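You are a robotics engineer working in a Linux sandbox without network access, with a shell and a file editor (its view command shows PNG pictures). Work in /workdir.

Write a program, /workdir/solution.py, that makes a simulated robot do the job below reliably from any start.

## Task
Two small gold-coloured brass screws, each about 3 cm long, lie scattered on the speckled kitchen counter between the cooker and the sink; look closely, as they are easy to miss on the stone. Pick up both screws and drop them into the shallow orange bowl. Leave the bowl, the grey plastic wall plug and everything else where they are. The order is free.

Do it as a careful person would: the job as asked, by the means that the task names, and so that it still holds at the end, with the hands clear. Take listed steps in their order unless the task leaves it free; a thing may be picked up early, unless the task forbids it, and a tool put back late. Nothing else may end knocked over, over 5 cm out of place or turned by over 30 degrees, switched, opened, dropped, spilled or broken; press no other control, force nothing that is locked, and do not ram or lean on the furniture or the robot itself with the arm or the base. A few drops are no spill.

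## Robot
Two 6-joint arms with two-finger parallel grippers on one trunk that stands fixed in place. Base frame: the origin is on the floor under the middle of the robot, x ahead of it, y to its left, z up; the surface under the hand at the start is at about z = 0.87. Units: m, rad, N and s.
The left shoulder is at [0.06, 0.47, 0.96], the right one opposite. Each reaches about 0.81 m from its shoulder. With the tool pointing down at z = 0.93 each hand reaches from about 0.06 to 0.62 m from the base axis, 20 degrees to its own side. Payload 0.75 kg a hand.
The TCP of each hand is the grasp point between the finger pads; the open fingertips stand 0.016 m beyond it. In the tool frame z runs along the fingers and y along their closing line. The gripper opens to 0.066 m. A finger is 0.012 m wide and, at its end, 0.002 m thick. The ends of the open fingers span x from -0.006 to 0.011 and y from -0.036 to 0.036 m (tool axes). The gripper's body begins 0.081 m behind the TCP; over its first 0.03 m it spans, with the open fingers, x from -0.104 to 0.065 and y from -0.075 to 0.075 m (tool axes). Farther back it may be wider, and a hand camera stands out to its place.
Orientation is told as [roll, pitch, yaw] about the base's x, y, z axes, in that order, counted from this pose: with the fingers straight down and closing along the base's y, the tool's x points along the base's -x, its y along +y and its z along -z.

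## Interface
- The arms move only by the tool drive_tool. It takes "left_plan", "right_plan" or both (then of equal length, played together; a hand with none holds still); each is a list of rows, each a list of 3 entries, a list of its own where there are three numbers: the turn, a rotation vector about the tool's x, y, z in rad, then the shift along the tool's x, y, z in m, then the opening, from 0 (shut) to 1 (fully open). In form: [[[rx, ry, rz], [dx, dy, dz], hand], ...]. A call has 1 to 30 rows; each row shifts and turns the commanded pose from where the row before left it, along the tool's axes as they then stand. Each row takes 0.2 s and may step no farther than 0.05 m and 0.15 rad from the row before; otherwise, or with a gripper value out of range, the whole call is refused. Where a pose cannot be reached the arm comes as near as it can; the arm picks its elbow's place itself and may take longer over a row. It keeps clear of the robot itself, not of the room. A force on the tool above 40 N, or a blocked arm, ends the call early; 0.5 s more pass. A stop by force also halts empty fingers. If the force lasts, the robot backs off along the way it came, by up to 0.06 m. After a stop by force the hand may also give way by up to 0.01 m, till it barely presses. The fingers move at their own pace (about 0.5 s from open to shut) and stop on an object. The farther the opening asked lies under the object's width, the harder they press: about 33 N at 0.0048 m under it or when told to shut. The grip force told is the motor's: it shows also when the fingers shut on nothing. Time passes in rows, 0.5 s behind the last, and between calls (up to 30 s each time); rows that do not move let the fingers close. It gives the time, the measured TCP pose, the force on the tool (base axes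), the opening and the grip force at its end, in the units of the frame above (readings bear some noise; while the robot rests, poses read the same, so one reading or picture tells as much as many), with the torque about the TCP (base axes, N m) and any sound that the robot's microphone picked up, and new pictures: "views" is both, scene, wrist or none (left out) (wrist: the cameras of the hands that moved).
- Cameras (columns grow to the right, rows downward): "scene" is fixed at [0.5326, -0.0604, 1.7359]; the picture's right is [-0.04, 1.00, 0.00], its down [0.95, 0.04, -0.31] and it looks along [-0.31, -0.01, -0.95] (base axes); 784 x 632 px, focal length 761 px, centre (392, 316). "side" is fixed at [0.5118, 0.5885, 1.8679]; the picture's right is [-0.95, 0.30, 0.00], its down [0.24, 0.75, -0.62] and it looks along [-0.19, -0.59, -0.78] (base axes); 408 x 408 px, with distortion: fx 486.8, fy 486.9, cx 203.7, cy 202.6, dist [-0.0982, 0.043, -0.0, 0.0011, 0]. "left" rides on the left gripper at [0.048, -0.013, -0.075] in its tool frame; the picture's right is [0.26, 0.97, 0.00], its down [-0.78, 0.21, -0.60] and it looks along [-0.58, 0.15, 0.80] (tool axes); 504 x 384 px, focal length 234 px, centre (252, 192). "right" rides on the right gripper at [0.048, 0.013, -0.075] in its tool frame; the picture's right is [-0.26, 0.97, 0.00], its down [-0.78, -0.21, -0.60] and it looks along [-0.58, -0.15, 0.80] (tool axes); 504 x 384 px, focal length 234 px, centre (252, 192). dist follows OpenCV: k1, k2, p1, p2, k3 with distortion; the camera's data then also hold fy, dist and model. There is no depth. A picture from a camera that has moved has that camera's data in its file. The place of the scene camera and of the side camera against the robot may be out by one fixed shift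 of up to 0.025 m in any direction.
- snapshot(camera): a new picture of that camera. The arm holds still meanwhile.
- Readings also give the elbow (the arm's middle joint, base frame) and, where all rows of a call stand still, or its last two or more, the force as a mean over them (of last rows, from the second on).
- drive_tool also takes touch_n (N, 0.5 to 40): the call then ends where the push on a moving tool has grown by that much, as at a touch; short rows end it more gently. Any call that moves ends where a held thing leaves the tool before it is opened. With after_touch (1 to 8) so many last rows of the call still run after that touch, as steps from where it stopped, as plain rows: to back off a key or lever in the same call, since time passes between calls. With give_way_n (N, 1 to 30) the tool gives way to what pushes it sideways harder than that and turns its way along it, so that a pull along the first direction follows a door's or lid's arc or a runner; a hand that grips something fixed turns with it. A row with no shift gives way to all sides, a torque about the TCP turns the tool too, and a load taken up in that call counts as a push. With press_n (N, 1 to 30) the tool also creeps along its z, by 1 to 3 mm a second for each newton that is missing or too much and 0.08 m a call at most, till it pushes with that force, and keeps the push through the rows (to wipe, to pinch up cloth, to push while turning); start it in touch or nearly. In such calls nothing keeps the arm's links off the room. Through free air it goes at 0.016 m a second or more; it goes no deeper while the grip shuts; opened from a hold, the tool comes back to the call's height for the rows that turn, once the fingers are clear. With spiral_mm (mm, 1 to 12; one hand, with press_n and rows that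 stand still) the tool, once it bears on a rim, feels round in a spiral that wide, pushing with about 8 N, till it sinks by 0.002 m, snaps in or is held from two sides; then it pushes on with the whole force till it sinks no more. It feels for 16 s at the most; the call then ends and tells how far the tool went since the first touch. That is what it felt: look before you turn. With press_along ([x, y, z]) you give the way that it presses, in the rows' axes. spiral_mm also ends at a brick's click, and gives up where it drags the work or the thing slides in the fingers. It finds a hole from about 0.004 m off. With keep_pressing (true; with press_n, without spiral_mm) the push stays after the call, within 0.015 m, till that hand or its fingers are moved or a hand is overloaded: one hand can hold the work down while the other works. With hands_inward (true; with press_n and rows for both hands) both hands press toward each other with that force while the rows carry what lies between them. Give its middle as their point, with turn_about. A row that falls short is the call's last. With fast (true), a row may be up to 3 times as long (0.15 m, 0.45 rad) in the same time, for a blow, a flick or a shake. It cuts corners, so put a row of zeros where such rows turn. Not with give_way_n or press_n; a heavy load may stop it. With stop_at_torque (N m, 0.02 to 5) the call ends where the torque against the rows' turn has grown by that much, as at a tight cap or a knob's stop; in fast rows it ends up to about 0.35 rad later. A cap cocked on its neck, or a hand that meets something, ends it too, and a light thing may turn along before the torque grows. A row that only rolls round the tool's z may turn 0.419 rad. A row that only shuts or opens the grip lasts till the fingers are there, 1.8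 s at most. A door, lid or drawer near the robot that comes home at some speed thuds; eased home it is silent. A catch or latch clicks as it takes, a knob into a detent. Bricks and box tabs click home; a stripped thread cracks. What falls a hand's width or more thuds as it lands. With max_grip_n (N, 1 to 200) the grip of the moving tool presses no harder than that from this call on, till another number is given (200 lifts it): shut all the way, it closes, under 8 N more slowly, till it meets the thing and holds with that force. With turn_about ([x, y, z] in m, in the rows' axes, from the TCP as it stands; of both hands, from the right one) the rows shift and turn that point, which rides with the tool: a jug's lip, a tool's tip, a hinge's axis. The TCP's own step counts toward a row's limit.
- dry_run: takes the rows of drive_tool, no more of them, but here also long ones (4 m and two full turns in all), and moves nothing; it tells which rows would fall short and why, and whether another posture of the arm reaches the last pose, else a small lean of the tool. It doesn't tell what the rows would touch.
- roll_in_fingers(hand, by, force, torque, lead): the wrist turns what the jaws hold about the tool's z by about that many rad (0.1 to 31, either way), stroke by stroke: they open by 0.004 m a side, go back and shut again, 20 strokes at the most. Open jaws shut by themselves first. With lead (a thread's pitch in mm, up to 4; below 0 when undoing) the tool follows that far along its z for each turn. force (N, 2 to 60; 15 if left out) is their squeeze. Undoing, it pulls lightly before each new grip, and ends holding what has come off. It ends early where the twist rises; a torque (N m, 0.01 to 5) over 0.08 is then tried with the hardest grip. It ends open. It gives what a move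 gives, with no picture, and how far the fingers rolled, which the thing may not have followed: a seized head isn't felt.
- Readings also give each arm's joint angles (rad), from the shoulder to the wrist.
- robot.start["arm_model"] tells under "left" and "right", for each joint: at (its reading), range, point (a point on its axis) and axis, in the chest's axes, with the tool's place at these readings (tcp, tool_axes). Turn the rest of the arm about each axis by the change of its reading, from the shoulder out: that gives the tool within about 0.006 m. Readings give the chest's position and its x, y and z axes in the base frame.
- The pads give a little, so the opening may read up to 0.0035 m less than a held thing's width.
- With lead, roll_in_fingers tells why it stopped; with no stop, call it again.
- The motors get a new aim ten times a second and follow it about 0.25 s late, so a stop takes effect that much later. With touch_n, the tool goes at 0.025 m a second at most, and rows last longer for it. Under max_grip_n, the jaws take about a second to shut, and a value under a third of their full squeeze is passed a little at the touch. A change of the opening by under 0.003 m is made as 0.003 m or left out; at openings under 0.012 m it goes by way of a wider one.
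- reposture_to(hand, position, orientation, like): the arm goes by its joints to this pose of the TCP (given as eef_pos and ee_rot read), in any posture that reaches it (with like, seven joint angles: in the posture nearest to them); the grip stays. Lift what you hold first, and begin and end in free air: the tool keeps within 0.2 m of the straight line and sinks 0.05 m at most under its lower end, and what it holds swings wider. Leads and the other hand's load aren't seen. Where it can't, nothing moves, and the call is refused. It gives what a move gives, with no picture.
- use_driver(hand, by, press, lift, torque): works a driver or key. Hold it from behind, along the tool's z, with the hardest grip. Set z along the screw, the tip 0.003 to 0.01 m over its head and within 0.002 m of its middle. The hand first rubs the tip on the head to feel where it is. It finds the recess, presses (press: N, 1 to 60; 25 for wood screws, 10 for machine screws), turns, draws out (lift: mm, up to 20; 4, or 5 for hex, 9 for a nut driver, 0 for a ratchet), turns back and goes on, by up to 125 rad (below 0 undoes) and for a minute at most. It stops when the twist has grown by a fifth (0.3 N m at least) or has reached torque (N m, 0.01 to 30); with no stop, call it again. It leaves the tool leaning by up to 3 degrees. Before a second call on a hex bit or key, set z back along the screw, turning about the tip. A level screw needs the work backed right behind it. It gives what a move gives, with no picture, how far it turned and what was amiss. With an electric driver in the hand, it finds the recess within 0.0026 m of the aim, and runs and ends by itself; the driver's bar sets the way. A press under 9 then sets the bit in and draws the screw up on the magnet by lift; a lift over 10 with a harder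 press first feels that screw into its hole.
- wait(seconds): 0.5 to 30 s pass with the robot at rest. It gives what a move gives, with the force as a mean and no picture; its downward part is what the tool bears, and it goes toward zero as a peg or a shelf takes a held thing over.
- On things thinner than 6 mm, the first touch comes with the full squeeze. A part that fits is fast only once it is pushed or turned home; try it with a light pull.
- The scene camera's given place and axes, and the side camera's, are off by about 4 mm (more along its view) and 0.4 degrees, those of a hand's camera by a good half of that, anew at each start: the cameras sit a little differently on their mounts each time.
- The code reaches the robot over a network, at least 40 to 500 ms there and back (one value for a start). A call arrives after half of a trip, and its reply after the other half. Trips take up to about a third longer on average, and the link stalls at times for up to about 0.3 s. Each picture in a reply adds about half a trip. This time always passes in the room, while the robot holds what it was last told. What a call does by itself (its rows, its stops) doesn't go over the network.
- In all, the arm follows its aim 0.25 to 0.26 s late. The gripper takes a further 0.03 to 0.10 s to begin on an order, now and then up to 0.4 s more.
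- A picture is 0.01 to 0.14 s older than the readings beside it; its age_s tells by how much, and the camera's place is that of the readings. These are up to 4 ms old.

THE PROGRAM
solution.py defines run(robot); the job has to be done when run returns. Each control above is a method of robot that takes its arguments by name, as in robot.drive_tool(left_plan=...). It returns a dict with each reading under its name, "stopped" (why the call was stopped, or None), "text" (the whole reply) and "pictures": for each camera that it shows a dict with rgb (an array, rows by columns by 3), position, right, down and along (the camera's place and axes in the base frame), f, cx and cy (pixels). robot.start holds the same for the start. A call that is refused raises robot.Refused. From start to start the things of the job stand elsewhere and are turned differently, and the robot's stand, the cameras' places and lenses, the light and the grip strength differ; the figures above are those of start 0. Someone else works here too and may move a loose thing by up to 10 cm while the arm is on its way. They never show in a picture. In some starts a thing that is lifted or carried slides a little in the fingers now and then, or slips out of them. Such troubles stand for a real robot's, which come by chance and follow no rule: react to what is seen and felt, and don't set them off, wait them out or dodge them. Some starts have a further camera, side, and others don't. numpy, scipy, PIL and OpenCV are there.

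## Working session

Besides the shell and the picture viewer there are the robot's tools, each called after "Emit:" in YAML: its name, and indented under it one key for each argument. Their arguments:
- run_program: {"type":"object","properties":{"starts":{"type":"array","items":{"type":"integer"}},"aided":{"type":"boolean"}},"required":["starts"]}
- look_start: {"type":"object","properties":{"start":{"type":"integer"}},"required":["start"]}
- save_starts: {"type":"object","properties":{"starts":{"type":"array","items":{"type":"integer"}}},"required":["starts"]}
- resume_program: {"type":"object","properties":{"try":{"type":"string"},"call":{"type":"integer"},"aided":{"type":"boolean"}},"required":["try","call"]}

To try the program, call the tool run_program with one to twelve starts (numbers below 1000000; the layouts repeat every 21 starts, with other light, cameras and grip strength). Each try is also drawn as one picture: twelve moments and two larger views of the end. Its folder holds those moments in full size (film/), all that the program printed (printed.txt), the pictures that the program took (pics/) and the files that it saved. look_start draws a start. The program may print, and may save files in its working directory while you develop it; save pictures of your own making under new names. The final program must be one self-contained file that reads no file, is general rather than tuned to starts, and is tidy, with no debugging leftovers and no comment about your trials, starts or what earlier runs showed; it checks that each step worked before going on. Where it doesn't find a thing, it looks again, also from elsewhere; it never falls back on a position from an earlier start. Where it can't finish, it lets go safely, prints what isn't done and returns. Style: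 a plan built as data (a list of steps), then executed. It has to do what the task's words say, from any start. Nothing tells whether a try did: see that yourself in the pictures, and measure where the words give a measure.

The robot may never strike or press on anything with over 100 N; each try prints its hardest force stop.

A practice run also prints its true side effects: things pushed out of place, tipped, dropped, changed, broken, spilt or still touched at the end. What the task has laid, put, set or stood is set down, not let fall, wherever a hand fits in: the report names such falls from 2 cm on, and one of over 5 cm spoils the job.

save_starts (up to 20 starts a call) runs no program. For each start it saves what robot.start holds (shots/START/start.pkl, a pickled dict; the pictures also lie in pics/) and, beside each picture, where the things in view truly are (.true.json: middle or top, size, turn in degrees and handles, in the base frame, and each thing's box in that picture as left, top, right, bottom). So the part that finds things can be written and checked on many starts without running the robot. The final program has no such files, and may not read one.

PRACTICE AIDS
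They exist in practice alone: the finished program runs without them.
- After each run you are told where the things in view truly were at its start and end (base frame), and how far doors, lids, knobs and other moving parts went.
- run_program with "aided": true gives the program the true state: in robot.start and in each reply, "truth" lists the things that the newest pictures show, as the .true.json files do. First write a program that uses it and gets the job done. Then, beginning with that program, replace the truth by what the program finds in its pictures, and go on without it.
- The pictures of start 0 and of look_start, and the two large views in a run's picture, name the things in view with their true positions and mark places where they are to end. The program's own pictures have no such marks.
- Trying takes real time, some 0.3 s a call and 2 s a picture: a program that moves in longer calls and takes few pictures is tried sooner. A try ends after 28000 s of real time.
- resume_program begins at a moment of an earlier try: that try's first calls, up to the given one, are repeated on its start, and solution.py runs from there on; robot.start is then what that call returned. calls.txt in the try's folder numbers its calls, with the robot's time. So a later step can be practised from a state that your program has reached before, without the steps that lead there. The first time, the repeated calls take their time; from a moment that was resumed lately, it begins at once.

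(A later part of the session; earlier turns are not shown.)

```bash
cd /workdir && wc -l dev/main.py && sed -n 1,330p dev/main.py
```

```text
901 dev/main.py
"""Pick the two brass screws off the stone counter and drop them into the orange bowl.

Places are told in the frame of the map: a top view of the counter made from the scene camera.
Each hand picture is matched to the stone's speckle in that map, which tells where the hand truly is.
"""
import copy
from dataclasses import dataclass
from itertools import product

import cv2
import numpy as np
from scipy.ndimage import map_coordinates
from scipy.optimize import least_squares
from scipy.spatial.transform import Rotation

MM = 0.001
COUNTER = 0.87
SCREW_COUNT = 2
SCREW_LENGTH, SCREW_RADIUS = 0.030, 0.003
BOWL_WALL = np.array([[0.0, 0.005], [0.032, 0.005], [0.048, 0.009], [0.062, 0.020],
                      [0.070, 0.035], [0.0735, 0.051]])          # (radius, height)
BOWL_FLOOR, (BOWL_RADIUS, BOWL_HEIGHT) = BOWL_WALL[0, 1], BOWL_WALL[-1]
MAP_CORNER, MAP_SHAPE = np.array([0.15, -0.55]), (700, 1100)     # 1 mm a cell

TOOL_DOWN = np.diag([-1.0, 1.0, -1.0])
TIP = np.array([0.002, 0.0, 0.016])                              # middle of the fingertips, from the TCP
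FULL_GAP = 0.066
RELEASE = 0.01                                                   # the fingers open by this much to let go
HELD_WIDTHS = (0.0015, 0.034)                                    # the opening with a screw between the fingers
TRAVEL = 0.095                                                   # fingertips over the counter, clear of the rim
SLACK = 0.02                                                     # a rising hand trails its aim by about this much
PINCH_FORCE = 20                                                 # enough to slide the fingertips over the stone
HOLD_FORCE = 8                                                   # ample for a screw, and too little to shoot it out
TOUCH_FORCE = 10                                                 # more than the joints' friction on the way down
TOO_COSTLY = 60                                                  # a pose that costs more is out of reach or blocked
FAINT, CLEAR, SURE = 0.05, 0.09, 0.11                            # how well a screw stands out
SEARCH_PLACES = [(0.31, 0.26), (0.42, 0.26), (0.53, 0.2), (0.5, 0.05), (0.4, 0.05), (0.3, 0.07)]
MAX_ROUNDS = 24
DEV = lambda *a, _f=open("dev.txt", "w", buffering=1): print("   ", *a, file=_f)


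class StepFailed(Exception):
    """A step did not have its effect."""


class NothingFound(Exception):
    """No camera shows anything more to work on."""


# ---------------------------------------------------------------- geometry

def turn(vector):
    return Rotation.from_rotvec(vector).as_matrix()


def turn_between(first, second):
    """The rotation vector, in base axes, that takes the first axes to the second."""
    return Rotation.from_matrix(second @ first.T).as_rotvec()


def heading(angle):
    return np.array([np.cos(angle), np.sin(angle)])


def line_angle(angle):
    """An angle between two undirected lines, folded to within a quarter turn."""
    return (angle + np.pi / 2) % np.pi - np.pi / 2


@dataclass
class Pose:
    """The middle of the fingertips and the tool's axes."""
    tip: np.ndarray
    axes: np.ndarray

    @property
    def height(self):
        return self.tip[2] - COUNTER

    def at_height(self, height):
        """This pose slid along the fingers to that height over the counter."""
        along = self.axes[:, 2]
        return Pose(self.tip + along * (height - self.height) / along[2], self.axes)

    def raised(self, by):
        return Pose(self.tip + (0, 0, by), self.axes)

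    def toward(self, other, part):
        """A pose on the way to the other: the fingers swing the shortest way while the hand rolls about them."""
        first, last = self.axes[:, 2], other.axes[:, 2]
        swing = np.cross(first, last) / np.sinc(np.arccos(min(first @ last, 1.0)) / np.pi)
        roll = turn_between(turn(swing) @ self.axes, other.axes) @ last
        return Pose(self.tip + part * (other.tip - self.tip), turn(part * swing) @ self.axes @ turn([0, 0, part * roll]))

    def off(self, other):
        """Distance and angle to the other pose."""
        return np.linalg.norm(other.tip - self.tip), np.linalg.norm(turn_between(self.axes, other.axes))


@dataclass
class Screw:
    place: np.ndarray
    angle: float
    score: float

    @property
    def point(self):
        return np.append(self.place, COUNTER + SCREW_RADIUS)

    def distance_to(self, place):
        along = np.clip((place - self.place) @ heading(self.angle), -SCREW_LENGTH / 2, SCREW_LENGTH / 2)
        return np.linalg.norm(place - self.place - along * heading(self.angle))

    def same_as(self, other):
        return other.distance_to(self.place) < 0.004


# ---------------------------------------------------------------- seeing

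def blur(image, sigma):
    return cv2.GaussianBlur(image, (0, 0), sigma)


def median(image, size, scale, zero=0):
    """A median filter for small values, by way of 8 bits."""
    coded = np.clip(image * scale + zero + 0.5, 0, 255).astype(np.uint8)
    return (cv2.medianBlur(coded, size).astype(np.float32) - zero) / scale


def disc(size):
    return cv2.getStructuringElement(cv2.MORPH_ELLIPSE, (size, size))


class View:
    """A picture with its pinhole camera."""

    def __init__(self, picture):
        self.lens = np.array([[picture["f"], 0, picture["cx"] - 0.5],
                              [0, picture.get("fy", picture["f"]), picture["cy"] - 0.5], [0, 0, 1]])
        self.rgb = np.ascontiguousarray(picture["rgb"], np.uint8)
        if picture.get("dist") is not None:
            self.rgb = cv2.undistort(self.rgb, self.lens, np.array(picture["dist"], float))
        self.position = np.array(picture["position"], float)
        self.axes = Rotation.from_matrix(np.column_stack([picture[k] for k in ("right", "down", "along")])).as_matrix()

    def moved(self, shift, rotation, pivot):
        view = copy.copy(self)
        view.position = pivot + shift + rotation @ (self.position - pivot)
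        view.axes = rotation @ self.axes
        return view

    def pixels(self, points):
        seen = (points - self.position) @ self.axes @ self.lens.T
        return seen[..., :2] / seen[..., 2:]

    def places(self, pixels, height):
        """Where the rays of these pixels pass that height over the counter."""
        rays = np.column_stack([pixels, np.ones(len(pixels))]) @ np.linalg.inv(self.lens).T @ self.axes.T
        return self.position[:2] + rays[:, :2] * (COUNTER + height - self.position[2]) / np.minimum(rays[:, 2:], -1e-3)


class TopView:
    """A view redrawn from straight above on the map's grid, for things at one height."""

    def __init__(self, view, height=0.0):
        above = view.position[2] - COUNTER - height
        sharp_within = np.sqrt(3 * MM * view.lens[0, 0] * above)
        cell = (view.position[:2] - MAP_CORNER) / MM
        self.first = np.clip(cell - sharp_within / MM, 0, np.array(MAP_SHAPE) - 64).astype(int)
        last = np.clip(cell + sharp_within / MM, self.first + 64, MAP_SHAPE).astype(int)
        self.corner = MAP_CORNER + self.first * MM
        rows, columns = last - self.first
        origin = np.append(self.corner - MM / 4 - view.position[:2], -above)
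        warp = view.lens @ view.axes.T @ np.column_stack([[0, MM / 2, 0], [MM / 2, 0, 0], origin])
        rgba = np.dstack([view.rgb, np.full(view.rgb.shape[:2], 255, np.uint8)])
        fine = cv2.warpPerspective(rgba, warp, (2 * columns, 2 * rows), flags=cv2.INTER_LINEAR | cv2.WARP_INVERSE_MAP)
        image = cv2.resize(fine, (columns, rows), interpolation=cv2.INTER_AREA).astype(np.float32)
        x, y = np.ogrid[:rows, :columns]
        x, y = origin[0] + x * MM, origin[1] + y * MM
        ahead = x * view.axes[0, 2] + y * view.axes[1, 2] - above * view.axes[2, 2] > 0
        self.seen = (image[..., 3] > 254) & ahead & (x * x + y * y + above * above < sharp_within ** 2)
        self.rgb = image[..., :3]
        self.grey = self.rgb.mean(2)

    def stone(self):
        """Where the speckled stone shows: a wide area that is rough in every direction."""
        level = blur(self.grey, 5)
        dx, dy = np.gradient(blur(self.grey, 0.8)) / (level + 25)
        rough = np.min([median(np.abs(dx * c + dy * s), 11, 2000) for c, s in heading(np.arange(4) * np.pi / 4).T], 0)
        rough[~self.seen] = 0
        plain = rough > 0.015
        if plain.sum() < 400:
            return np.zeros_like(self.seen)
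        glare = level > 1.25 * np.median(level[plain])
        mask = rough > np.where(glare, 0.006, max(0.011, 0.33 * np.median(rough[plain])))
        mask = cv2.morphologyEx(mask.astype(np.uint8), cv2.MORPH_OPEN, disc(13))
        _, labels, stats, _ = cv2.connectedComponentsWithStats(mask)
        areas = stats[:, cv2.CC_STAT_AREA] * (np.arange(len(stats)) > 0)
        return (areas > 0.05 * areas.max())[labels]

    def flanks(self, mask, screw):
        """How much of the ground beside the screw lies in the mask, on the side where that is least."""
        along, across = np.mgrid[-13:14, 5:14].reshape(2, -1, 1)
        middle = (screw.place - self.corner) / MM + along * heading(screw.angle)
        return min(map_coordinates(mask.astype(np.uint8), (middle + side * across * heading(screw.angle + np.pi / 2)).T,
                                   order=0).mean() for side in (-1, 1))

    def speckle(self):
        """The stone's pattern at even contrast, and zero elsewhere."""
        detail = blur(self.grey, 0.8) - blur(self.grey, 4)
        return (detail / (np.sqrt(blur(detail * detail, 6)) + 2) * self.stone()).astype(np.float32)


def match_speckle(pattern, view, search):
    """Pixels of the view, and the places in the map that show the same piece of stone."""
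    half = 14
    top = TopView(view)
    own = top.speckle()
    padded = np.pad(pattern, half + search)
    places, shifts = [], []
    for i, j in product(range(half, own.shape[0] - half, half), range(half, own.shape[1] - half, half)):
        piece = own[i - half:i + half + 1, j - half:j + half + 1]
        cells = np.argwhere(piece != 0)
        if len(cells) < 0.6 * piece.size:
            continue
        a, b = top.first + (i, j)
        window = padded[a:a + 2 * (half + search) + 1, b:b + 2 * (half + search) + 1]
        fit = cv2.matchTemplate(window, piece, cv2.TM_CCORR) / len(cells)
        u, v = np.unravel_index(np.argmax(fit), fit.shape)
        if fit[u, v] < 0.25 or min(u, v) == 0 or max(u, v) == 2 * search:
            continue
        fine = [(low - high) / (2 * (low + high - 2 * fit[u, v]) - 1e-9)
                for low, high in ((fit[u - 1, v], fit[u + 1, v]), (fit[u, v - 1], fit[u, v + 1]))]
        places.append(top.corner + (cells.mean(0) + (i - half, j - half)) * MM)
        shifts.append((np.add((u, v), fine) - search) * MM)
    if not places:
        return np.empty((0, 2)), np.empty((0, 2))
    places, shifts = np.array(places), np.array(shifts)
    apart = np.linalg.norm(places[:, None] - places, axis=2)
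    alike = np.linalg.norm(shifts[:, None] - shifts, axis=2) < 0.0015 + 0.12 * np.minimum(apart, 0.06)
    chosen = alike[np.argmax(alike.sum(1))]
    points = np.column_stack([places, np.full(len(places), COUNTER)])
    return view.pixels(points[chosen]), (places + shifts)[chosen]


def register(pattern, view, pivot, guess, doubt):
    """The shift and turn about the pivot (six numbers) that lay the view onto the map, or None."""
    error = guess
    for search in (45, 7, 3):
        pixels, places = match_speckle(pattern, view.moved(error[:3], turn(error[3:]), pivot), search)
        if len(pixels) < 6:
            return None

        def misfit(trial):
            miss = view.moved(trial[:3], turn(trial[3:]), pivot).places(pixels, 0.0) - places
            return np.append(miss.ravel() / (0.4 * MM), (trial - guess) / doubt)

        fit = least_squares(misfit, error, loss="soft_l1", x_scale=doubt)
        error = fit.x
    good = (np.linalg.norm(fit.fun[:-6].reshape(-1, 2), axis=1) < 2).sum()
    DEV(f"reg {good}/{len(pixels)} {(error[:3] * 1e3).round(1)} {np.degrees(error[3:]).round(1)}")
    plausible = np.linalg.norm(error[:3]) < 0.06 and np.linalg.norm(error[3:]) < 0.25
    return error if plausible and good >= max(8, 0.6 * len(pixels)) else None


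def orange(rgb):
    red, green, blue = np.moveaxis(rgb.astype(np.float32), -1, 0)
    return ((red > 50) & (red - blue > 0.45 * red) & (red - green > 0.12 * red)).astype(np.uint8)


def beyond_bowl(view, pixels, middles):
    """How far the rays of these pixels pass outside a bowl standing at each of the middles."""
    return np.min([np.linalg.norm(view.places(pixels, height) - middles[..., None, :], axis=-1) - radius
                   for radius, height in BOWL_WALL[2:]], 0)


def find_bowl(view):
    """The bowl's middle, from the part of its outline that shows, or None."""
    mask = cv2.morphologyEx(orange(view.rgb), cv2.MORPH_OPEN, disc(3))
    _, labels, stats, _ = cv2.connectedComponentsWithStats(mask)
    vivid = view.rgb[..., 0].astype(int) - view.rgb[..., 2] > 90
    counts = np.bincount(labels[vivid & (mask > 0)], minlength=len(stats))
    mask = ((counts > 60) & (counts > 0.3 * stats[:, cv2.CC_STAT_AREA]))[labels].astype(np.uint8)
    outlines = cv2.findContours(mask, cv2.RETR_EXTERNAL, cv2.CHAIN_APPROX_NONE)[0]
    if not outlines:
        return None
    pixels = np.vstack(outlines)[:, 0].astype(float)
    pixels = pixels[::max(1, len(pixels) // 300)]
    rim = view.places(pixels, BOWL_HEIGHT)
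    biggest = view.places(max(outlines, key=cv2.contourArea)[:, 0], BOWL_HEIGHT)
    grid = np.median(biggest, 0) + np.mgrid[-0.1:0.1:0.004, -0.1:0.1:0.004].reshape(2, -1).T
    misses = beyond_bowl(view, pixels, grid)
    middle = grid[np.argmax((np.abs(misses) < 0.004).sum(1) - (misses > 0.007).sum(1))]
    fitting = pixels[np.abs(beyond_bowl(view, pixels, middle)) < 0.005]
    if len(fitting) < 20:
        return None
    middle = least_squares(lambda trial: beyond_bowl(view, fitting, trial) / MM, middle, loss="soft_l1", x_scale=MM).x
    spokes = rim[np.abs(beyond_bowl(view, pixels, middle)) < 0.004] - middle
    sectors = len(np.unique(np.arctan2(spokes[:, 1], spokes[:, 0]) // np.radians(10)))
    DEV(f"bowl {middle.round(4)} sectors {sectors} out {(beyond_bowl(view, pixels, middle) > 0.007).mean():.2f}")
    return middle if sectors >= 14 else None


def fit_bar(strength, start):
    """The screw-sized bar through this cell of a top view: its middle cell, its angle, and how well it stands out."""
    along, across = np.mgrid[-40.0:41, -9.0:10]
    body = (np.abs(along) <= 19) & (np.abs(across) <= 4)

    def strip(cell, angle):
        cos, sin = heading(angle)
        cells = np.float32([cell[0] + along * cos - across * sin, cell[1] + along * sin + across * cos])
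        return cv2.remap(strength, cells[1], cells[0], cv2.INTER_LINEAR), cells

    def best_along(angle):
        means = np.convolve(strip(start, angle)[0][12:69, 8:11].mean(1), np.ones(29) / 29, "valid")
        return means.max(), start + (np.argmax(means) - 14) * heading(angle), angle

    _, cell, angle = max(map(best_along, np.arange(24) * np.pi / 24), key=lambda bar: bar[0])
    for _ in range(3):
        values, cells = strip(cell, angle)
        level = max(np.percentile(values[body], 90), 1e-6)
        weights = np.clip(values[body] - 0.3 * level, 0, 0.4 * level) + 1e-9
        cell = np.average(cells[:, body], 1, weights)
        spread = np.cov(cells[:, body], aweights=weights, bias=True)
        angle = 0.5 * np.arctan2(2 * spread[0, 1], spread[0, 0] - spread[1, 1])
    values = strip(cell, angle)[0]
    line = values[:, 8:11].mean(1)
    thirds = line[27:54].reshape(3, -1).mean(1)
    sides = max(values[26:55, 1:5].mean(), values[26:55, -5:-1].mean(), 0)
    ends = max(line[15:21].mean(), line[60:66].mean(), 0)
```

```bash
cd /workdir && sed -n 330,620p dev/main.py
```

```text
    ends = max(line[15:21].mean(), line[60:66].mean(), 0)
    return cell, angle, float((thirds.mean() + thirds.min()) / 2 - sides / 2 - ends / 2)


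def find_bars(top, strength, allowed):
    """The screw-sized bars of a top view, clearest first."""
    strength = strength.astype(np.float32)
    soft = blur(strength, 1.5) * allowed
    peaks = (soft == cv2.dilate(soft, disc(9))) & (soft > 0.8 * FAINT)
    bars = [fit_bar(strength, start) for start in np.argwhere(peaks)[np.argsort(-soft[peaks])][:40]]
    screws = []
    for cell, angle, score in sorted(bars, key=lambda bar: -bar[2]):
        screw = Screw(top.corner + cell * MM, angle, score)
        if score > FAINT and not any(screw.same_as(other) for other in screws):
            screws.append(screw)
    return screws


def screws_on_counter(view, bowl, bare=0.6):
    """Short bars that are yellower than the stone, with at least that share of bare stone on both flanks."""
    top = TopView(view, SCREW_RADIUS)
    stone = top.stone()
    if stone.sum() < 400:
        return []
    soft = blur(top.rgb, 0.8)
    ground = stone | (soft.min(2) > 230)
    counter = cv2.morphologyEx(ground.astype(np.uint8), cv2.MORPH_CLOSE, disc(31))
    counter[cv2.dilate(cv2.erode(orange(soft), disc(11)), disc(17)) > 0] = 0
    grey, yellow = soft.mean(2), soft[..., :2].mean(2) - soft[..., 2]
    bands = np.array_split(np.argsort(grey[stone]), 12)
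    yellow -= np.interp(grey, *([np.median(values[band]) for band in bands] for values in (grey[stone], yellow[stone])))
    yellow *= counter
    light = blur(grey, 8) + 30
    gold = (yellow - median(yellow, 21, 1.5, 64)) / light * counter
    tint = np.where(ground & (counter > 0), np.abs(blur(yellow, 1.5)) / light, np.inf)
    screws = find_bars(top, gold, cv2.erode(counter, disc(9)))
    DEV("bars", [(s.place.round(4).tolist(), round(np.degrees(s.angle)), round(s.score, 3), round(float(top.flanks(tint < max(FAINT, 0.6 * s.score), s)), 2)) for s in screws])
    return [screw for screw in screws if top.flanks(tint < max(FAINT, 0.6 * screw.score), screw) >= bare
            and beyond_bowl(view, view.pixels(screw.point[None]), bowl)[0] > 0.002]


def screws_in_bowl(view, bowl):
    """Short bars that are darker or yellower than the bowl's floor, with their places from the bowl's middle."""
    level = BOWL_FLOOR + SCREW_RADIUS
    top = TopView(view, level)
    places = top.corner + np.moveaxis(np.indices(top.seen.shape), 0, -1) * MM
    at_rim = places + (view.position[:2] - places) * (BOWL_HEIGHT - level) / (view.position[2] - COUNTER - level)
    in_sight = top.seen & (np.linalg.norm(at_rim - bowl, axis=-1) < BOWL_RADIUS - 0.005)
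    middle = np.linalg.norm(places - bowl, axis=-1) < 0.05
    red, green, blue = np.moveaxis(blur(top.rgb, 0.8) + 1, -1, 0)
    floor = cv2.morphologyEx((in_sight & (blue < 0.65 * red)).astype(np.uint8), cv2.MORPH_CLOSE, disc(7))
    floor = cv2.erode(floor, disc(11))
    darker = 1 - red / (median(red, 21, 1) + 1)
    yellower = np.maximum(green / red - median(green / red, 21, 200), 0)
    screws = find_bars(top, (darker + yellower) * floor, floor * middle)
    DEV("in bowl", [(s.place.round(3).tolist(), round(np.degrees(s.angle)), round(s.score, 3)) for s in screws if np.linalg.norm(s.place - bowl) < 0.042])
    return [Screw(screw.place - bowl, screw.angle, screw.score) for screw in screws
            if screw.score > SURE and np.linalg.norm(screw.place - bowl) < 0.042]


# ---------------------------------------------------------------- moving

def hand_outline(gap):
    """Points on the outside of the hand, in tool axes from the fingertips' middle."""
    fingers = [(x * (0.006 + 0.35 * back), y * (gap / 2 + 0.002 + min(0.5 * back, 0.027)), -back)
               for back in np.arange(0, 0.075, 0.01) for x in (-1, 0, 1) for y in (-1, 1)]
    rail = product((-0.025, 0.025), np.linspace(-0.075, 0.075, 7), (-0.086,))
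    camera = product((0.045, 0.065), (-0.025, 0, 0.025), (-0.084,))
    bracket = product((-0.104, -0.08, -0.055), (-0.028, 0, 0.028), (-0.1,))
    return np.array([*fingers, *rail, *camera, *bracket])


def clearance(tips, axes, gap, bowl, within=False):
    """For each of many poses, how near the hand comes to the bowl's wall, or its body to the counter."""
    outline = hand_outline(gap)
    points = tips[:, None] + outline @ axes.transpose(0, 2, 1)
    section = np.stack([np.linalg.norm(points[..., :2] - bowl, axis=-1), points[..., 2] - COUNTER], -1)
    least = section[:, outline[:, 2] < -0.05, 1].min(1)
    for start, edge in zip(BOWL_WALL[1:], np.diff(BOWL_WALL[1:], axis=0)):
        part = np.clip((section - start) @ edge / (edge @ edge), 0, 1)
        least = np.minimum(least, np.linalg.norm(section - start - part[..., None] * edge, axis=-1).min(1))
    inside = section[..., 0] < np.interp(section[..., 1], BOWL_WALL[1:, 1], BOWL_WALL[1:, 0])
    return least * ((inside == within) | (section[..., 1] > BOWL_HEIGHT)).all(1)


def over(value, limit, scale):
    """A cost that begins where the value passes the limit."""
    return (np.maximum(value - limit, 0) / scale) ** 2


def under(value, limit, scale):
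    return over(-value, -limit, scale)


def crowding(room):
    return under(room, 0.013, 0.004) + under(room, 0.005, 0.0004)


def cheapest(tips, axes, costs):
    best = np.argmin(costs)
    return Pose(tips[best], axes[best]), costs[best]


@dataclass
class Pinch:
    """A way to take a screw. Twisted fingers turn it as they close, or hold it by its ends."""
    gap: float             # the opening on the way down
    shift: float           # off the screw's middle, along the fingers' faces
    twist: float           # between the screw and the fingers' faces
    cost: float

    def landing(self, screw, axes):
        """For each of many tool axes, where the fingertips stand on the counter, lower corners at the screw."""
        aims = screw.point + (self.shift + 0.009 * axes[:, 2, :1]) * axes[:, :, 0] * (1, 1, 0)
        heights = -(axes[:, 2] @ hand_outline(self.gap).T).min(1, keepdims=True)
        return aims + axes[:, :, 2] * (heights - SCREW_RADIUS) / axes[:, 2:, 2]

    def turn_left(self, screw, pose):
        """The turn about the vertical that sets the fingers to the screw in this way."""
        return line_angle(screw.angle + self.twist - np.arctan2(pose.axes[1, 0], pose.axes[0, 0]))


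PINCHES = [Pinch(0.022, 0.0, 0.0, 0),
           Pinch(0.016, 0.005, 0.0, 2), Pinch(0.016, -0.005, 0.0, 2),
           Pinch(0.024, 0.0, 0.5, 3), Pinch(0.024, 0.0, -0.5, 3),
           Pinch(0.034, 0.0, 0.95, 6), Pinch(0.034, 0.0, -0.95, 6),
           Pinch(0.042, 0.0, np.pi / 2, 6)]


class Arm:
    """One arm: what it was told, what it reads, and how far the truth lies from the reading."""

    def __init__(self, robot, side):
        self.robot, self.side = robot, side
        model = robot.start["arm_model"][side]
        shoulder, elbow, wrist = (np.array(model["point"][joint]) for joint in (1, 3, 5))
        self.shoulder = shoulder + robot.start["chest position"]
        self.stretch = np.linalg.norm(elbow - shoulder) + np.linalg.norm(wrist - elbow)
        self.hand_length = np.linalg.norm(model["tcp"] - wrist) + TIP[2]
        self.rest = Pose(np.array([0.30, self.shoulder[1], COUNTER + 0.26]), TOOL_DOWN)
        self.error, self.located = np.zeros(6), False
        self.note(robot.start)
        self.aim, self.gap = self.read, self.width

    def note(self, reply):
        axes = Rotation.from_euler("xyz", reply[self.side + "_ee_rot"]).as_matrix() @ TOOL_DOWN
        self.read = Pose(reply[self.side + "_eef_pos"] + axes @ TIP, axes)
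        self.width = reply[self.side + "_width"]
        self.upward_force = reply[self.side + "_wrist_force"][2]
        self.pictures = reply["pictures"]

    @property
    def pose(self):
        return Pose(self.read.tip + self.error[:3], turn(self.error[3:]) @ self.read.axes)

    @property
    def lag(self):
        return self.read.tip - self.aim.tip

    @property
    def holding(self):
        return self.gap == 0 and HELD_WIDTHS[0] < self.width < HELD_WIDTHS[1]

    def as_read(self, pose):
        return Pose(pose.tip - self.error[:3], turn(-self.error[3:]) @ pose.axes)

    def move(self, *goals, speed, gap=None, views="none"):
        """Go through poses given in the map's frame."""
        self.drive([self.as_read(goal) for goal in goals], speed, gap, views)

    def nudge(self, goal, speed, views="none"):
        """Go to a nearby pose, leading the hand by as much as it now trails its aim."""
        goal = self.as_read(goal)
        self.drive([Pose(goal.tip - self.lag, self.aim.axes @ self.read.axes.T @ goal.axes)], speed, None, views)

    def way_up(self, height):
        """Poses that take up the joints' slack straight upward, then draw back along the fingers."""
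        return [self.pose.raised(SLACK), self.pose.at_height(max(height, self.pose.height)).raised(SLACK)]

    def rise(self, height, speed=0.1, views="none"):
        if self.pose.height < height:
            self.move(*self.way_up(height), speed=speed, views=views)

    def grip(self, gap, views="none"):
        self.drive([self.aim] * 3, 1.0, gap, views)

    def drive(self, aims, speed, gap=None, views="none"):
        """Go through aims given as the arm reads them, in rows short enough for the speed."""
        force = HOLD_FORCE if self.holding else PINCH_FORCE
        self.gap = self.gap if gap is None else gap
        path = [self.aim]
        for aim in aims:
            start = path[-1]
            distance, angle = start.off(aim)
            count = int(max(distance / (0.2 * speed), angle / 0.1)) + 1
            path += [start.toward(aim, (k + 1) / count) for k in range(count)]
        path.append(path[-1])
        while len(path) > 1:
            part, path = path[:31], path[30:]
            rows = [[(a.axes.T @ turn_between(a.axes, b.axes)).tolist(),
                     (a.axes.T @ (b.tip - b.axes @ TIP - a.tip + a.axes @ TIP)).tolist(),
                     min(self.gap / FULL_GAP, 1.0)] for a, b in zip(part, part[1:])]
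            reply = self.robot.drive_tool(**{self.side + "_plan": rows}, max_grip_n=force,
                                          views=views if len(path) < 2 else "none")
            self.note(reply)
            self.aim = part[-1]
            DEV(f"t{reply['time']} {self.side} at {self.pose.tip.round(4)} lag {(self.lag * 1e3).round(1)} {np.degrees(turn_between(self.aim.axes, self.read.axes)).round(1)} F {reply[self.side + '_wrist_force']} w {self.width} g{reply[self.side + '_grasp_force']} {reply['stopped']} {reply['text'].split('chest axes')[1].splitlines()[1:]}")
            self.check_arrival(reply)

    def check_arrival(self, reply):
        """After a call that ended short of its aim, make the place reached the new aim, and fail."""
        if reply["stopped"]:
            self.aim, self.gap = self.read, 0.0 if self.holding else self.width
            raise StepFailed(f"the {self.side} arm was stopped: {reply['stopped']}")
        distance, angle = self.aim.off(self.read)
        if "out of reach" in reply["text"] or distance > 0.045 or angle > 0.12:
            self.aim = self.read
            self.note(self.robot.reposture_to(hand=self.side, position=reply[self.side + "_eef_pos"],
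                                              orientation=reply[self.side + "_ee_rot"],
                                              like=reply[self.side + "_joint angles"]))
            DEV("resync", (self.lag * 1e3).round(1))
            raise StepFailed(f"the {self.side} hand fell short of where it was sent")

    def picture(self, camera):
        if camera not in self.pictures:
            self.pictures.update(self.robot.snapshot(camera=camera)["pictures"])
        return View(self.pictures[camera])

    def locate(self, pattern):
        """Match the hand camera's picture to the map, and give its view in the map's frame."""
        view = self.picture(self.side)
        doubt = np.repeat((0.004, 0.02) if self.located else (0.03, 0.08), 3)
        error = register(pattern, view, self.read.tip, self.error, doubt)
        if error is not None:
            self.error, self.located = error, True
        return view.moved(self.error[:3], turn(self.error[3:]), self.read.tip)

    def strain(self, tips, axes, approach=TRAVEL):
        """For each of many poses and the way to it, a cost that rises as the arm nears its full stretch."""
        fingers = axes[:, :, 2] @ turn(self.error[3:])
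        wrists = tips - self.error[:3] - self.hand_length * fingers - self.shoulder
        reach = np.maximum(np.linalg.norm(wrists, axis=1), np.linalg.norm(wrists - approach * fingers, axis=1))
        return over(reach, self.stretch - 0.045, 0.012) + over(reach, self.stretch - 0.015, 0.001)

    def outward(self, place):
        x, y = place - self.shoulder[:2]
        return np.arctan2(y, x)

    def postures(self, place, yaws, pitches, rolls):
        """Tool axes for each yaw with each lean along and across the fingers' faces, and what each costs."""
        angles = np.array(list(product(yaws, np.radians(pitches), np.radians(rolls))))
        twist = (angles[:, 0] - self.outward(place) + np.pi) % (2 * np.pi) - np.pi
        angles[:, 0] = self.outward(place) + twist
        cost = (twist / 2) ** 2 + over(np.abs(twist), 2.2, 0.1) + over(np.abs(angles[:, 0]), 2.7, 0.05)
        cost += (angles[:, 1] / 0.4) ** 2
        return Rotation.from_euler("ZYX", angles).as_matrix() @ TOOL_DOWN, cost

    def plan_look(self, place, height):
        """A pose from which the hand camera looks down on the place."""
        axes, cost = self.postures(place, [self.outward(place)], np.arange(-40, 1, 4), [0])
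        tips = np.append(place, COUNTER) - height * axes[:, :, 2] / -axes[:, 2:, 2]
        return cheapest(tips, axes, cost + self.strain(tips, axes, approach=0))

    def plan_pinch(self, screw, way, bowl):
        """A pose with the fingertips on the counter, either side of the screw."""
        axes, cost = self.postures(screw.place, screw.angle + way.twist + np.array([0, np.pi]),
                                   np.arange(-44, 45, 4), np.arange(-8, 9, 2))
        tips = way.landing(screw, axes)
        uneven = way.gap * axes[:, 2, 1]
        cost += way.cost + (uneven / 0.0025) ** 2 + 0.3 * (1 - axes[:, :, 1] @ self.pose.axes[:, 1])
        return cheapest(tips, axes, cost + self.strain(tips, axes) + crowding(clearance(tips, axes, way.gap, bowl)))

    def plan_drop(self, bowl, lying=(), width=2 * SCREW_RADIUS):
        """A pose that holds a screw just over the bowl's floor, beside those lying there."""
        outward = self.outward(bowl)
        axes, posture_cost = self.postures(bowl, [outward], np.arange(-54, 1, 2), [0])
        options = []
        for short, aside, fall in product((0, 0.01, 0.02, 0.03), (-0.019, -0.011, 0.011, 0.019),
                                          np.arange(0.01, 0.046, 0.005)):
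            place = bowl - short * heading(outward) + aside * heading(outward + np.pi / 2)
            tips = np.tile(np.append(place, COUNTER + BOWL_FLOOR + fall), (len(axes), 1))
            tips[:, 2] += SCREW_LENGTH / 2 * np.abs(axes[:, 2, 0])
            cost = posture_cost / 2 + (np.hypot(short, aside) / 0.025) ** 2 + over(fall, 0.01, 0.006)
            cost += self.strain(tips, axes) + crowding(clearance(tips, axes, width + RELEASE, bowl, within=True))
            cost += sum(under(screw.distance_to(place - bowl), 0.02, 0.008) for screw in lying)
            options.append(cheapest(tips, axes, cost))
        return min(options, key=lambda option: option[1])


# ---------------------------------------------------------------- the job
```

```bash
cd /workdir && sed -n 620,1000p dev/main.py; ls dev; for f in dev/scA.py dev/scB.py dev/scC.py; do echo "#### $f"; cat $f; done
```

```text
class Job:
    """What is known of the counter, and the steps. Each step checks its effect or raises StepFailed."""

    def __init__(self, robot):
        self.robot = robot
        self.arms = [Arm(robot, side) for side in ("left", "right")]
        self.pattern = self.bowl = self.screw = self.way = self.pinch_pose = self.drop_pose = None
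        self.loose, self.lying, self.tries = [], [], []
        self.lifted = self.delivered = 0

    @property
    def in_bowl(self):
        """Screws that lie close together show as one, and one that slipped may have landed in the bowl."""
        return max(self.delivered, min(len(self.lying), self.lifted))

    @property
    def done(self):
        return self.in_bowl >= SCREW_COUNT and all(screw.score < CLEAR for screw in self.loose)

    def tried(self, screw):
        """The ways in which a screw at this place has been tried."""
        return [way for place, way in self.tries if np.linalg.norm(screw.place - place) < 0.02]

    def best_pinch(self, arm, screw, ways, tried=()):
        """The pose, cost and way of the best pinch, with a liking for ways not tried yet."""
        plans = [(*arm.plan_pinch(screw, way, self.bowl), way) for way in ways]
        return min(plans, key=lambda plan: plan[1] + 10 * tried.count(plan[2]))

    def cost(self, arm, screw):
        return self.best_pinch(arm, screw, PINCHES)[1] + arm.plan_drop(self.bowl)[1]

    def worth_fetching(self, screws):
        screws = [screw for screw in screws if len(self.tried(screw)) < (6 if screw.score > CLEAR else 1)]
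        return [screw for screw in screws if any(self.cost(arm, screw) < TOO_COSTLY for arm in self.arms)]

    def look(self):
        """Locate the working hand, follow the bowl if it shows, and give the hand camera's view."""
        view = self.arm.locate(self.pattern)
        for source in (self.arm.picture("scene"), view):
            bowl = find_bowl(source)
            if bowl is not None:
                self.bowl = bowl
                return view, True
        return view, False

    def clear_view(self):
        for arm in self.arms:
            if arm.pose.off(arm.rest)[0] > 0.05:
                arm.rise(TRAVEL)
                arm.move(arm.rest, speed=0.18, gap=FULL_GAP)
            if arm.pose.off(arm.rest)[0] > 0.08:
                raise StepFailed(f"the {arm.side} hand does not get to its resting place")

    def survey(self):
        view = View(self.robot.snapshot(camera="scene")["pictures"]["scene"])
        self.pattern, self.bowl, self.loose = TopView(view).speckle(), find_bowl(view), []
        if self.bowl is not None:
            self.lying = screws_in_bowl(view, self.bowl)
            self.loose = self.worth_fetching(screws_on_counter(view, self.bowl))

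    def search(self):
        """Look over the counter with the hand cameras, until the bowl and a screw are found."""
        for self.arm in self.arms:
            arm = self.arm
            side = np.sign(arm.shoulder[1])
            places = [np.array([x, side * y]) for x, y in SEARCH_PLACES]
            for place in places if self.bowl is None else [self.bowl] + places:
                pose, cost = arm.plan_look(place, 0.15)
                if cost > TOO_COSTLY:
                    continue
                arm.move(pose, speed=0.18, gap=FULL_GAP, views="both")
                view, _ = self.look()
                if self.bowl is None:
                    continue
                if np.linalg.norm(place - self.bowl) < BOWL_RADIUS:
                    self.lying = screws_in_bowl(view, self.bowl)
                self.loose = self.worth_fetching([s for s in screws_on_counter(view, self.bowl) if s.score > CLEAR])
                if self.loose or self.done:
                    return self.clear_view()
            self.clear_view()
        raise NothingFound("no further screw is in sight and reach" if self.bowl is not None else "the bowl is not in sight")

    def choose(self):
        self.screw = min(self.loose, key=lambda screw: (len(self.tried(screw)), -screw.score))
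        self.arm = min(self.arms, key=lambda arm: self.cost(arm, self.screw))

    def spot_screw(self, within, bare):
        view, _ = self.look()
        found = screws_on_counter(view, self.bowl, bare)
        found = [s for s in found if s.score > CLEAR and np.linalg.norm(s.place - self.screw.place) < within]
        if not found:
            raise StepFailed("the screw is not where it was")
        self.screw = min(found, key=lambda screw: np.linalg.norm(screw.place - self.screw.place))

    def hover(self):
        """Plan the pinch anew from each closer look, until the hand stands over it."""
        place, tried = self.screw.place, self.tried(self.screw)
        self.tries.append((place, None))
        for looks in range(5):
            ways = PINCHES if looks < 2 else [self.way]
            self.pinch_pose, cost, self.way = self.best_pinch(self.arm, self.screw, ways, tried)
            self.tries[-1] = (place, self.way)
            DEV("cost", round(cost, 2), self.way.gap, round(self.way.twist, 2), np.degrees(Rotation.from_matrix(self.pinch_pose.axes @ TOOL_DOWN).as_euler("ZYX")).round())
            if cost > TOO_COSTLY:
                raise StepFailed("the fingers cannot get at the screw")
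            above = self.pinch_pose.at_height(TRAVEL)
            distance, angle = self.arm.pose.off(above)
            if looks and distance < 0.035 and angle < 0.3:
                return
            self.arm.move(above, speed=0.18, gap=FULL_GAP, views="both")
            self.spot_screw(within=0.04, bare=0.3)
        raise StepFailed("the hand does not get over the screw")

    def follow_screw(self):
        """Aim the pinch at the screw as it lies now."""
        self.spot_screw(within=0.012, bare=0.0)
        axes = turn([0, 0, self.way.turn_left(self.screw, self.pinch_pose)]) @ self.pinch_pose.axes[None]
        tips = self.way.landing(self.screw, axes)
        if clearance(tips, axes, self.way.gap, self.bowl)[0] < 0.003:
            raise StepFailed("the bowl is in the fingers' way")
        self.pinch_pose = Pose(tips[0], axes[0])

    def lined_up(self, *limits):
        """Whether the fingers point at the screw within these limits: along their faces, across them, in angle."""
        hand = self.arm.pose
        along, across, _ = (self.pinch_pose.tip - hand.tip) @ hand.axes
        DEV(f"miss {along * 1e3:.1f} {across * 1e3:.1f} {np.degrees(self.way.turn_left(self.screw, hand)):.1f} h {self.arm.pose.height * 1e3:.1f} / {self.pinch_pose.height * 1e3:.1f}")
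        return np.all(np.abs([along, across, self.way.turn_left(self.screw, hand)]) < limits)

    def line_up(self):
        arm = self.arm
        arm.move(self.pinch_pose.at_height(0.04), speed=0.1, gap=self.way.gap, views="both")
        self.follow_screw()
        for height in (0.022, 0.018, 0.016, 0.014):
            arm.nudge(self.pinch_pose.at_height(height), speed=0.05, views="both")
            self.follow_screw()
            if self.lined_up(0.003, 0.002, 0.08):
                return
        if not self.lined_up(0.005, 0.004, 0.2):
            raise StepFailed("the fingers do not line up with the screw")

    def touch_down(self):
        """Go down in short steps until the hand no longer follows, then ease the push."""
        arm, step = self.arm, 0.003
        arm.nudge(self.pinch_pose.raised(0.005), speed=0.03)
        sinks = [step]
        for _ in range(18):
            before = arm.pose.height
            arm.drive([arm.aim.raised(-step)], speed=0.02)
            sinks.append(before - arm.pose.height)
            if sum(sinks[-2:]) < 0.0006 or (sinks[-1] < 0.0007 and arm.upward_force > TOUCH_FORCE):
                break
        else:
            raise StepFailed("the fingers do not meet the counter")
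        arm.drive([arm.aim.raised(0.005)], speed=0.04)
        if not self.lined_up(0.008, self.way.gap / 2 - SCREW_RADIUS, 0.35):
            raise StepFailed("the screw is not between the fingers")
        if arm.pose.height > self.pinch_pose.height + 0.01:
            raise StepFailed("a finger has landed on something")

    def pinch(self):
        self.arm.grip(0.0)
        if not self.arm.holding:
            self.arm.grip(self.way.gap)
            raise StepFailed("the fingers did not close on the screw")
        self.lifted += 1

    def check_hold(self):
        if not self.arm.holding:
            raise StepFailed("the screw has left the fingers")

    def lift(self):
        self.arm.rise(0.02, speed=0.06, views="both")
        self.check_hold()

    def carry(self):
        """Rise clear of the rim, and follow the bowl until the hand is over it."""
        arm = self.arm
        self.look()
        route = arm.way_up(TRAVEL)
        for _ in range(4):
            self.drop_pose, cost = arm.plan_drop(self.bowl, self.lying, arm.width)
            DEV("drop", round(cost, 2), self.drop_pose.tip.round(3), np.degrees(Rotation.from_matrix(self.drop_pose.axes @ TOOL_DOWN).as_euler("ZYX")).round())
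            if cost > TOO_COSTLY:
                raise StepFailed("the hand cannot reach into the bowl")
            expected = self.bowl
            arm.move(*route, self.drop_pose.at_height(TRAVEL), speed=0.12, views="both")
            self.check_hold()
            _, seen = self.look()
            if not seen:
                raise StepFailed("the bowl is not under the hand")
            if np.linalg.norm(self.bowl - expected) < 0.006:
                return
            route = []
        raise StepFailed("the hand does not get over the bowl")

    def lower(self):
        arm, expected = self.arm, self.bowl
        arm.move(self.drop_pose.at_height(self.drop_pose.height + 0.014), speed=0.08)
        arm.nudge(self.drop_pose, speed=0.05, views="both")
        self.check_hold()
        view, _ = self.look()
        column, row = view.pixels(arm.pose.tip).astype(int)
        orange_round_tips = orange(view.rgb[max(row - 60, 0):row, max(column - 60, 0):column + 60]).mean()
        if np.linalg.norm(self.bowl - expected) > 0.02 or orange_round_tips < 0.3:
            raise StepFailed("the bowl is no longer under the hand")
        if arm.pose.off(self.drop_pose)[0] > 0.018:
            raise StepFailed("the hand does not get down into the bowl")

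    def release(self):
        arm, before = self.arm, self.in_bowl
        arm.grip(arm.width + RELEASE)
        arm.rise(TRAVEL)
        arm.grip(FULL_GAP, views="both")
        view, _ = self.look()
        self.lying = screws_in_bowl(view, self.bowl)
        if not self.lying:
            raise StepFailed("the screw does not show in the bowl")
        self.delivered = min(before + 1, self.lifted)

    def put_back(self):
        """Lay a screw that cannot be delivered on a free spot near where it was taken."""
        arm = self.arm
        away = self.pinch_pose.tip[:2] - self.bowl
        place = self.bowl + away * max(1, (BOWL_RADIUS + 0.04) / np.linalg.norm(away))
        spot = Pose(np.append(place, self.pinch_pose.tip[2] + 0.003), self.pinch_pose.axes)
        arm.rise(TRAVEL)
        arm.move(spot.at_height(TRAVEL), spot, speed=0.08)
        arm.grip(arm.width + RELEASE)


LOOK = [("move the hands out of the view", Job.clear_view),
        ("look over the counter", Job.survey)]
SEARCH = [("look again with the hand cameras", Job.search)]
PICK = [("choose a screw and a hand", Job.choose),
        ("hover over the screw", Job.hover),
        ("line the fingers up with it", Job.line_up),
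        ("touch the counter", Job.touch_down),
        ("pinch the screw", Job.pinch),
        ("lift it", Job.lift)]
DROP = [("carry it over the bowl", Job.carry),
        ("lower it into the bowl", Job.lower),
        ("let it go", Job.release)]
PUT_BACK = [("lay the screw back on the counter", Job.put_back)]


def next_plan(job, failures):
    """The steps that lead on from the present state."""
    if job.arm.holding:
        return (DROP if failures % 3 else PUT_BACK) + LOOK
    if failures or job.pattern is None:
        return LOOK
    return PICK + DROP + LOOK if job.loose else SEARCH


def run(robot):
    job = Job(robot)
    failures, trouble = 0, "too many tries failed"
    for _ in range(MAX_ROUNDS):
        try:
            for name, step in next_plan(job, failures):
                DEV("==", name)
                step(job)
            failures = 0
            if job.done:
                print("Done: both screws are in the bowl.")
                return
        except NothingFound as failure:
            trouble = failure
            break
        except (StepFailed, robot.Refused) as failure:
            print(f"  that failed: {failure}")
            DEV("== FAILED", failure)
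            failures += 1
    for name, step in (PUT_BACK if job.arm.holding else []) + LOOK[:1]:
        try:
            step(job)
        except (StepFailed, robot.Refused) as failure:
            print(f"Could not {name}: {failure}")
    print(f"Not done: {job.in_bowl} of {SCREW_COUNT} screws are known to be in the bowl; {trouble}.")
crops.py
m0.png
m1.png
main.py
main_v3.py
main_v4.py
mont.py
reg.py
scA.py
scB.py
scC.py
summ.py
t1.py
t10.py
t11.py
t12.py
t13.py
t14.py
t15.py
t2.py
t3.py
t4.py
t5.py
t6.py
t7.py
t8.py
t9.py
t9b.py
touch.py
v1.py
v2.py
vis.py
#### dev/scA.py


# ---- test harness: lay the first screw close to the bowl
_next = next_plan
_state = {"done": False}
def _near(job):
    rng = np.random.default_rng(int(job.robot.start["pictures"]["scene"]["rgb"].sum()))
    arm = job.arm
    for _ in range(50):
        r = rng.uniform(0.078, 0.095); d = arm.outward(job.bowl) + np.pi + rng.uniform(-0.9, 0.9); rel = rng.uniform(-1.57, 1.57)
        s = Screw(job.bowl + r * heading(d), d + rel, 1)
        pose, cost = arm.plan_pinch(s, 0.016, job.bowl)
        if cost < 40: break
    print("TEST near", round(r, 3), round(np.degrees(rel)), round(cost, 1))
    pose = pose.at_height(0.010)
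    arm.rise(TRAVEL); arm.move(pose.at_height(TRAVEL), speed=0.15); arm.locate(job.pattern)
    arm.move(pose.at_height(0.03), speed=0.08); arm.nudge(pose, speed=0.05); arm.grip(0.012)
def next_plan(job, failures):
    plan = _next(job, failures)
    if plan[0] is PICK[0] and not _state["done"]:
        _state["done"] = True
        return PICK + [("TEST near", _near)] + LOOK
    return plan
#### dev/scB.py


# ---- test harness: take the first screw by its ends and lay it along the bowl's wall
_next = next_plan
_state = {"done": False}
def _ends(job):
    job.ways = [BY_THE_ENDS]
def _near(job):
    _state["done"] = True
    rng = np.random.default_rng(int(job.robot.start["pictures"]["scene"]["rgb"].sum()))
    arm = job.arm
    for _ in range(50):
        r = rng.uniform(0.068, 0.082); d = arm.outward(job.bowl) + np.pi + rng.uniform(-0.9, 0.9); rel = rng.uniform(1.2, 1.94)
        s = Screw(job.bowl + r * heading(d), d + rel, 1)
        pose, cost = arm.plan_pinch(s, BY_THE_ENDS, job.bowl)
        if cost < 40: break
    print("TEST near", round(r, 3), round(np.degrees(rel)), round(cost, 1), "width", arm.width)
    pose = pose.raised(0.003)
    arm.rise(TRAVEL); arm.move(pose.at_height(TRAVEL), speed=0.15); arm.locate(job.pattern)
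    arm.move(pose.at_height(0.03), speed=0.08); arm.nudge(pose, speed=0.05); arm.grip(arm.width + 0.008)
def next_plan(job, failures):
    plan = _next(job, failures)
    if plan[0] is PICK[0] and not _state["done"]:
        return PICK[:1] + [("TEST ends", _ends)] + PICK[1:] + [("TEST near", _near)] + LOOK
    return plan
#### dev/scC.py


# ---- test harness: bowl hidden at first, a put-back, a screw let go on the way, and the farther arm
_next = next_plan
_state = {"n": 0, "blind": True}
def _blind(job):
    job.bowl, job.loose = None, []
def _let_go(job):
    rng = np.random.default_rng(int(job.robot.start["pictures"]["scene"]["rgb"].sum()))
    arm = job.arm
    arm.rise(TRAVEL)
    goal = arm.plan_drop(job.bowl)[0].at_height(TRAVEL)
    part = rng.uniform(0.1, 0.8)
    arm.move(arm.pose.toward(goal, part), speed=0.12)
    print("TEST let go at", arm.pose.tip.round(3), "from bowl", np.linalg.norm(arm.pose.tip[:2] - job.bowl).round(3))
    arm.move(arm.pose.toward(goal, 0.3), speed=0.1, gap=0.02)
    arm.grip(0.0); job.check_hold()
def _far(job):
    other = [a for a in job.arms if a is not job.arm][0]
    c = job.cost(other, job.screw)
    print("TEST far arm cost", round(c, 1))
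    if c < 45: job.arm = other
def next_plan(job, failures):
    plan = _next(job, failures)
    if plan is LOOK and _state["blind"]:
        _state["blind"] = False
        return LOOK + [("TEST blind", _blind)]
    if plan[0] is PICK[0]:
        _state["n"] += 1
        if _state["n"] == 1: return PICK + PUT_BACK + LOOK
        if _state["n"] == 2: return PICK + [("TEST let go", _let_go)]
        return PICK[:1] + [("TEST far", _far)] + plan[1:]
    return plan
```

```bash
cd /workdir && cat dev/main.py dev/scC.py > solution.py && python -c "import solution" && rm -f dev.txt && cat dev/summ.py
```

```text
import sys,re,glob,ast,numpy as np
for d in sorted(sum((glob.glob(f'runs/{a}*') for a in sys.argv[1:]),[])):
    try: L=open(d+'/dev.txt').read().splitlines()
    except FileNotFoundError: continue
    F=[np.linalg.norm(ast.literal_eval(m.group(1))) for l in L if (m:=re.search(r' F (\[.*?\])',l))]
    reg=[tuple(map(int,m.groups())) for l in L if (m:=re.search(r'reg (\d+)/(\d+)',l))]
    step=None; touch=[]; n=0; last=None; cnt=[]; widths=[]; extra=set(); drops=[]; costs=[]; bowls=[]; sect=[]
    for l in L:
        l=l.strip()
        if l.startswith('=='):
            if step=='touch the counter': touch.append((n,last))
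            step=l[3:]; n=0
        elif l.startswith('t'):
            n+=1
            if step in('pinch the screw','lower it into the bowl'): widths.append(re.search(r' w (\S+)',l).group(1)[3:])
            if not l.endswith("None []"): extra.add(l.split(" w ")[1][:110])
        elif l.startswith('miss'): last=l[5:]
        elif l.startswith('in bowl'): cnt.append(str(len(re.findall(r'\(\[',l))))
        elif l.startswith('drop'): drops.append(l.split()[1])
        elif l.startswith('cost'): costs.append(float(l.split()[1]))
        elif l.startswith('bowl') and step=='look over the counter': bowls.append(np.array(l[l.index('[')+1:l.index(']')].split(),float))
    print(d[5:],f'Fmax {max(F):.0f} regmin {min(reg)} cnt {"".join(cnt)} w {",".join(widths)} drop {drops} cost {max(costs)} bowlmove {np.round([np.linalg.norm(a-b)*1e3 for a,b in zip(bowls,bowls[1:])],1)}')
    print('    touch',touch,[l.strip() for l in L if 'FAILED' in l],extra or '')
```

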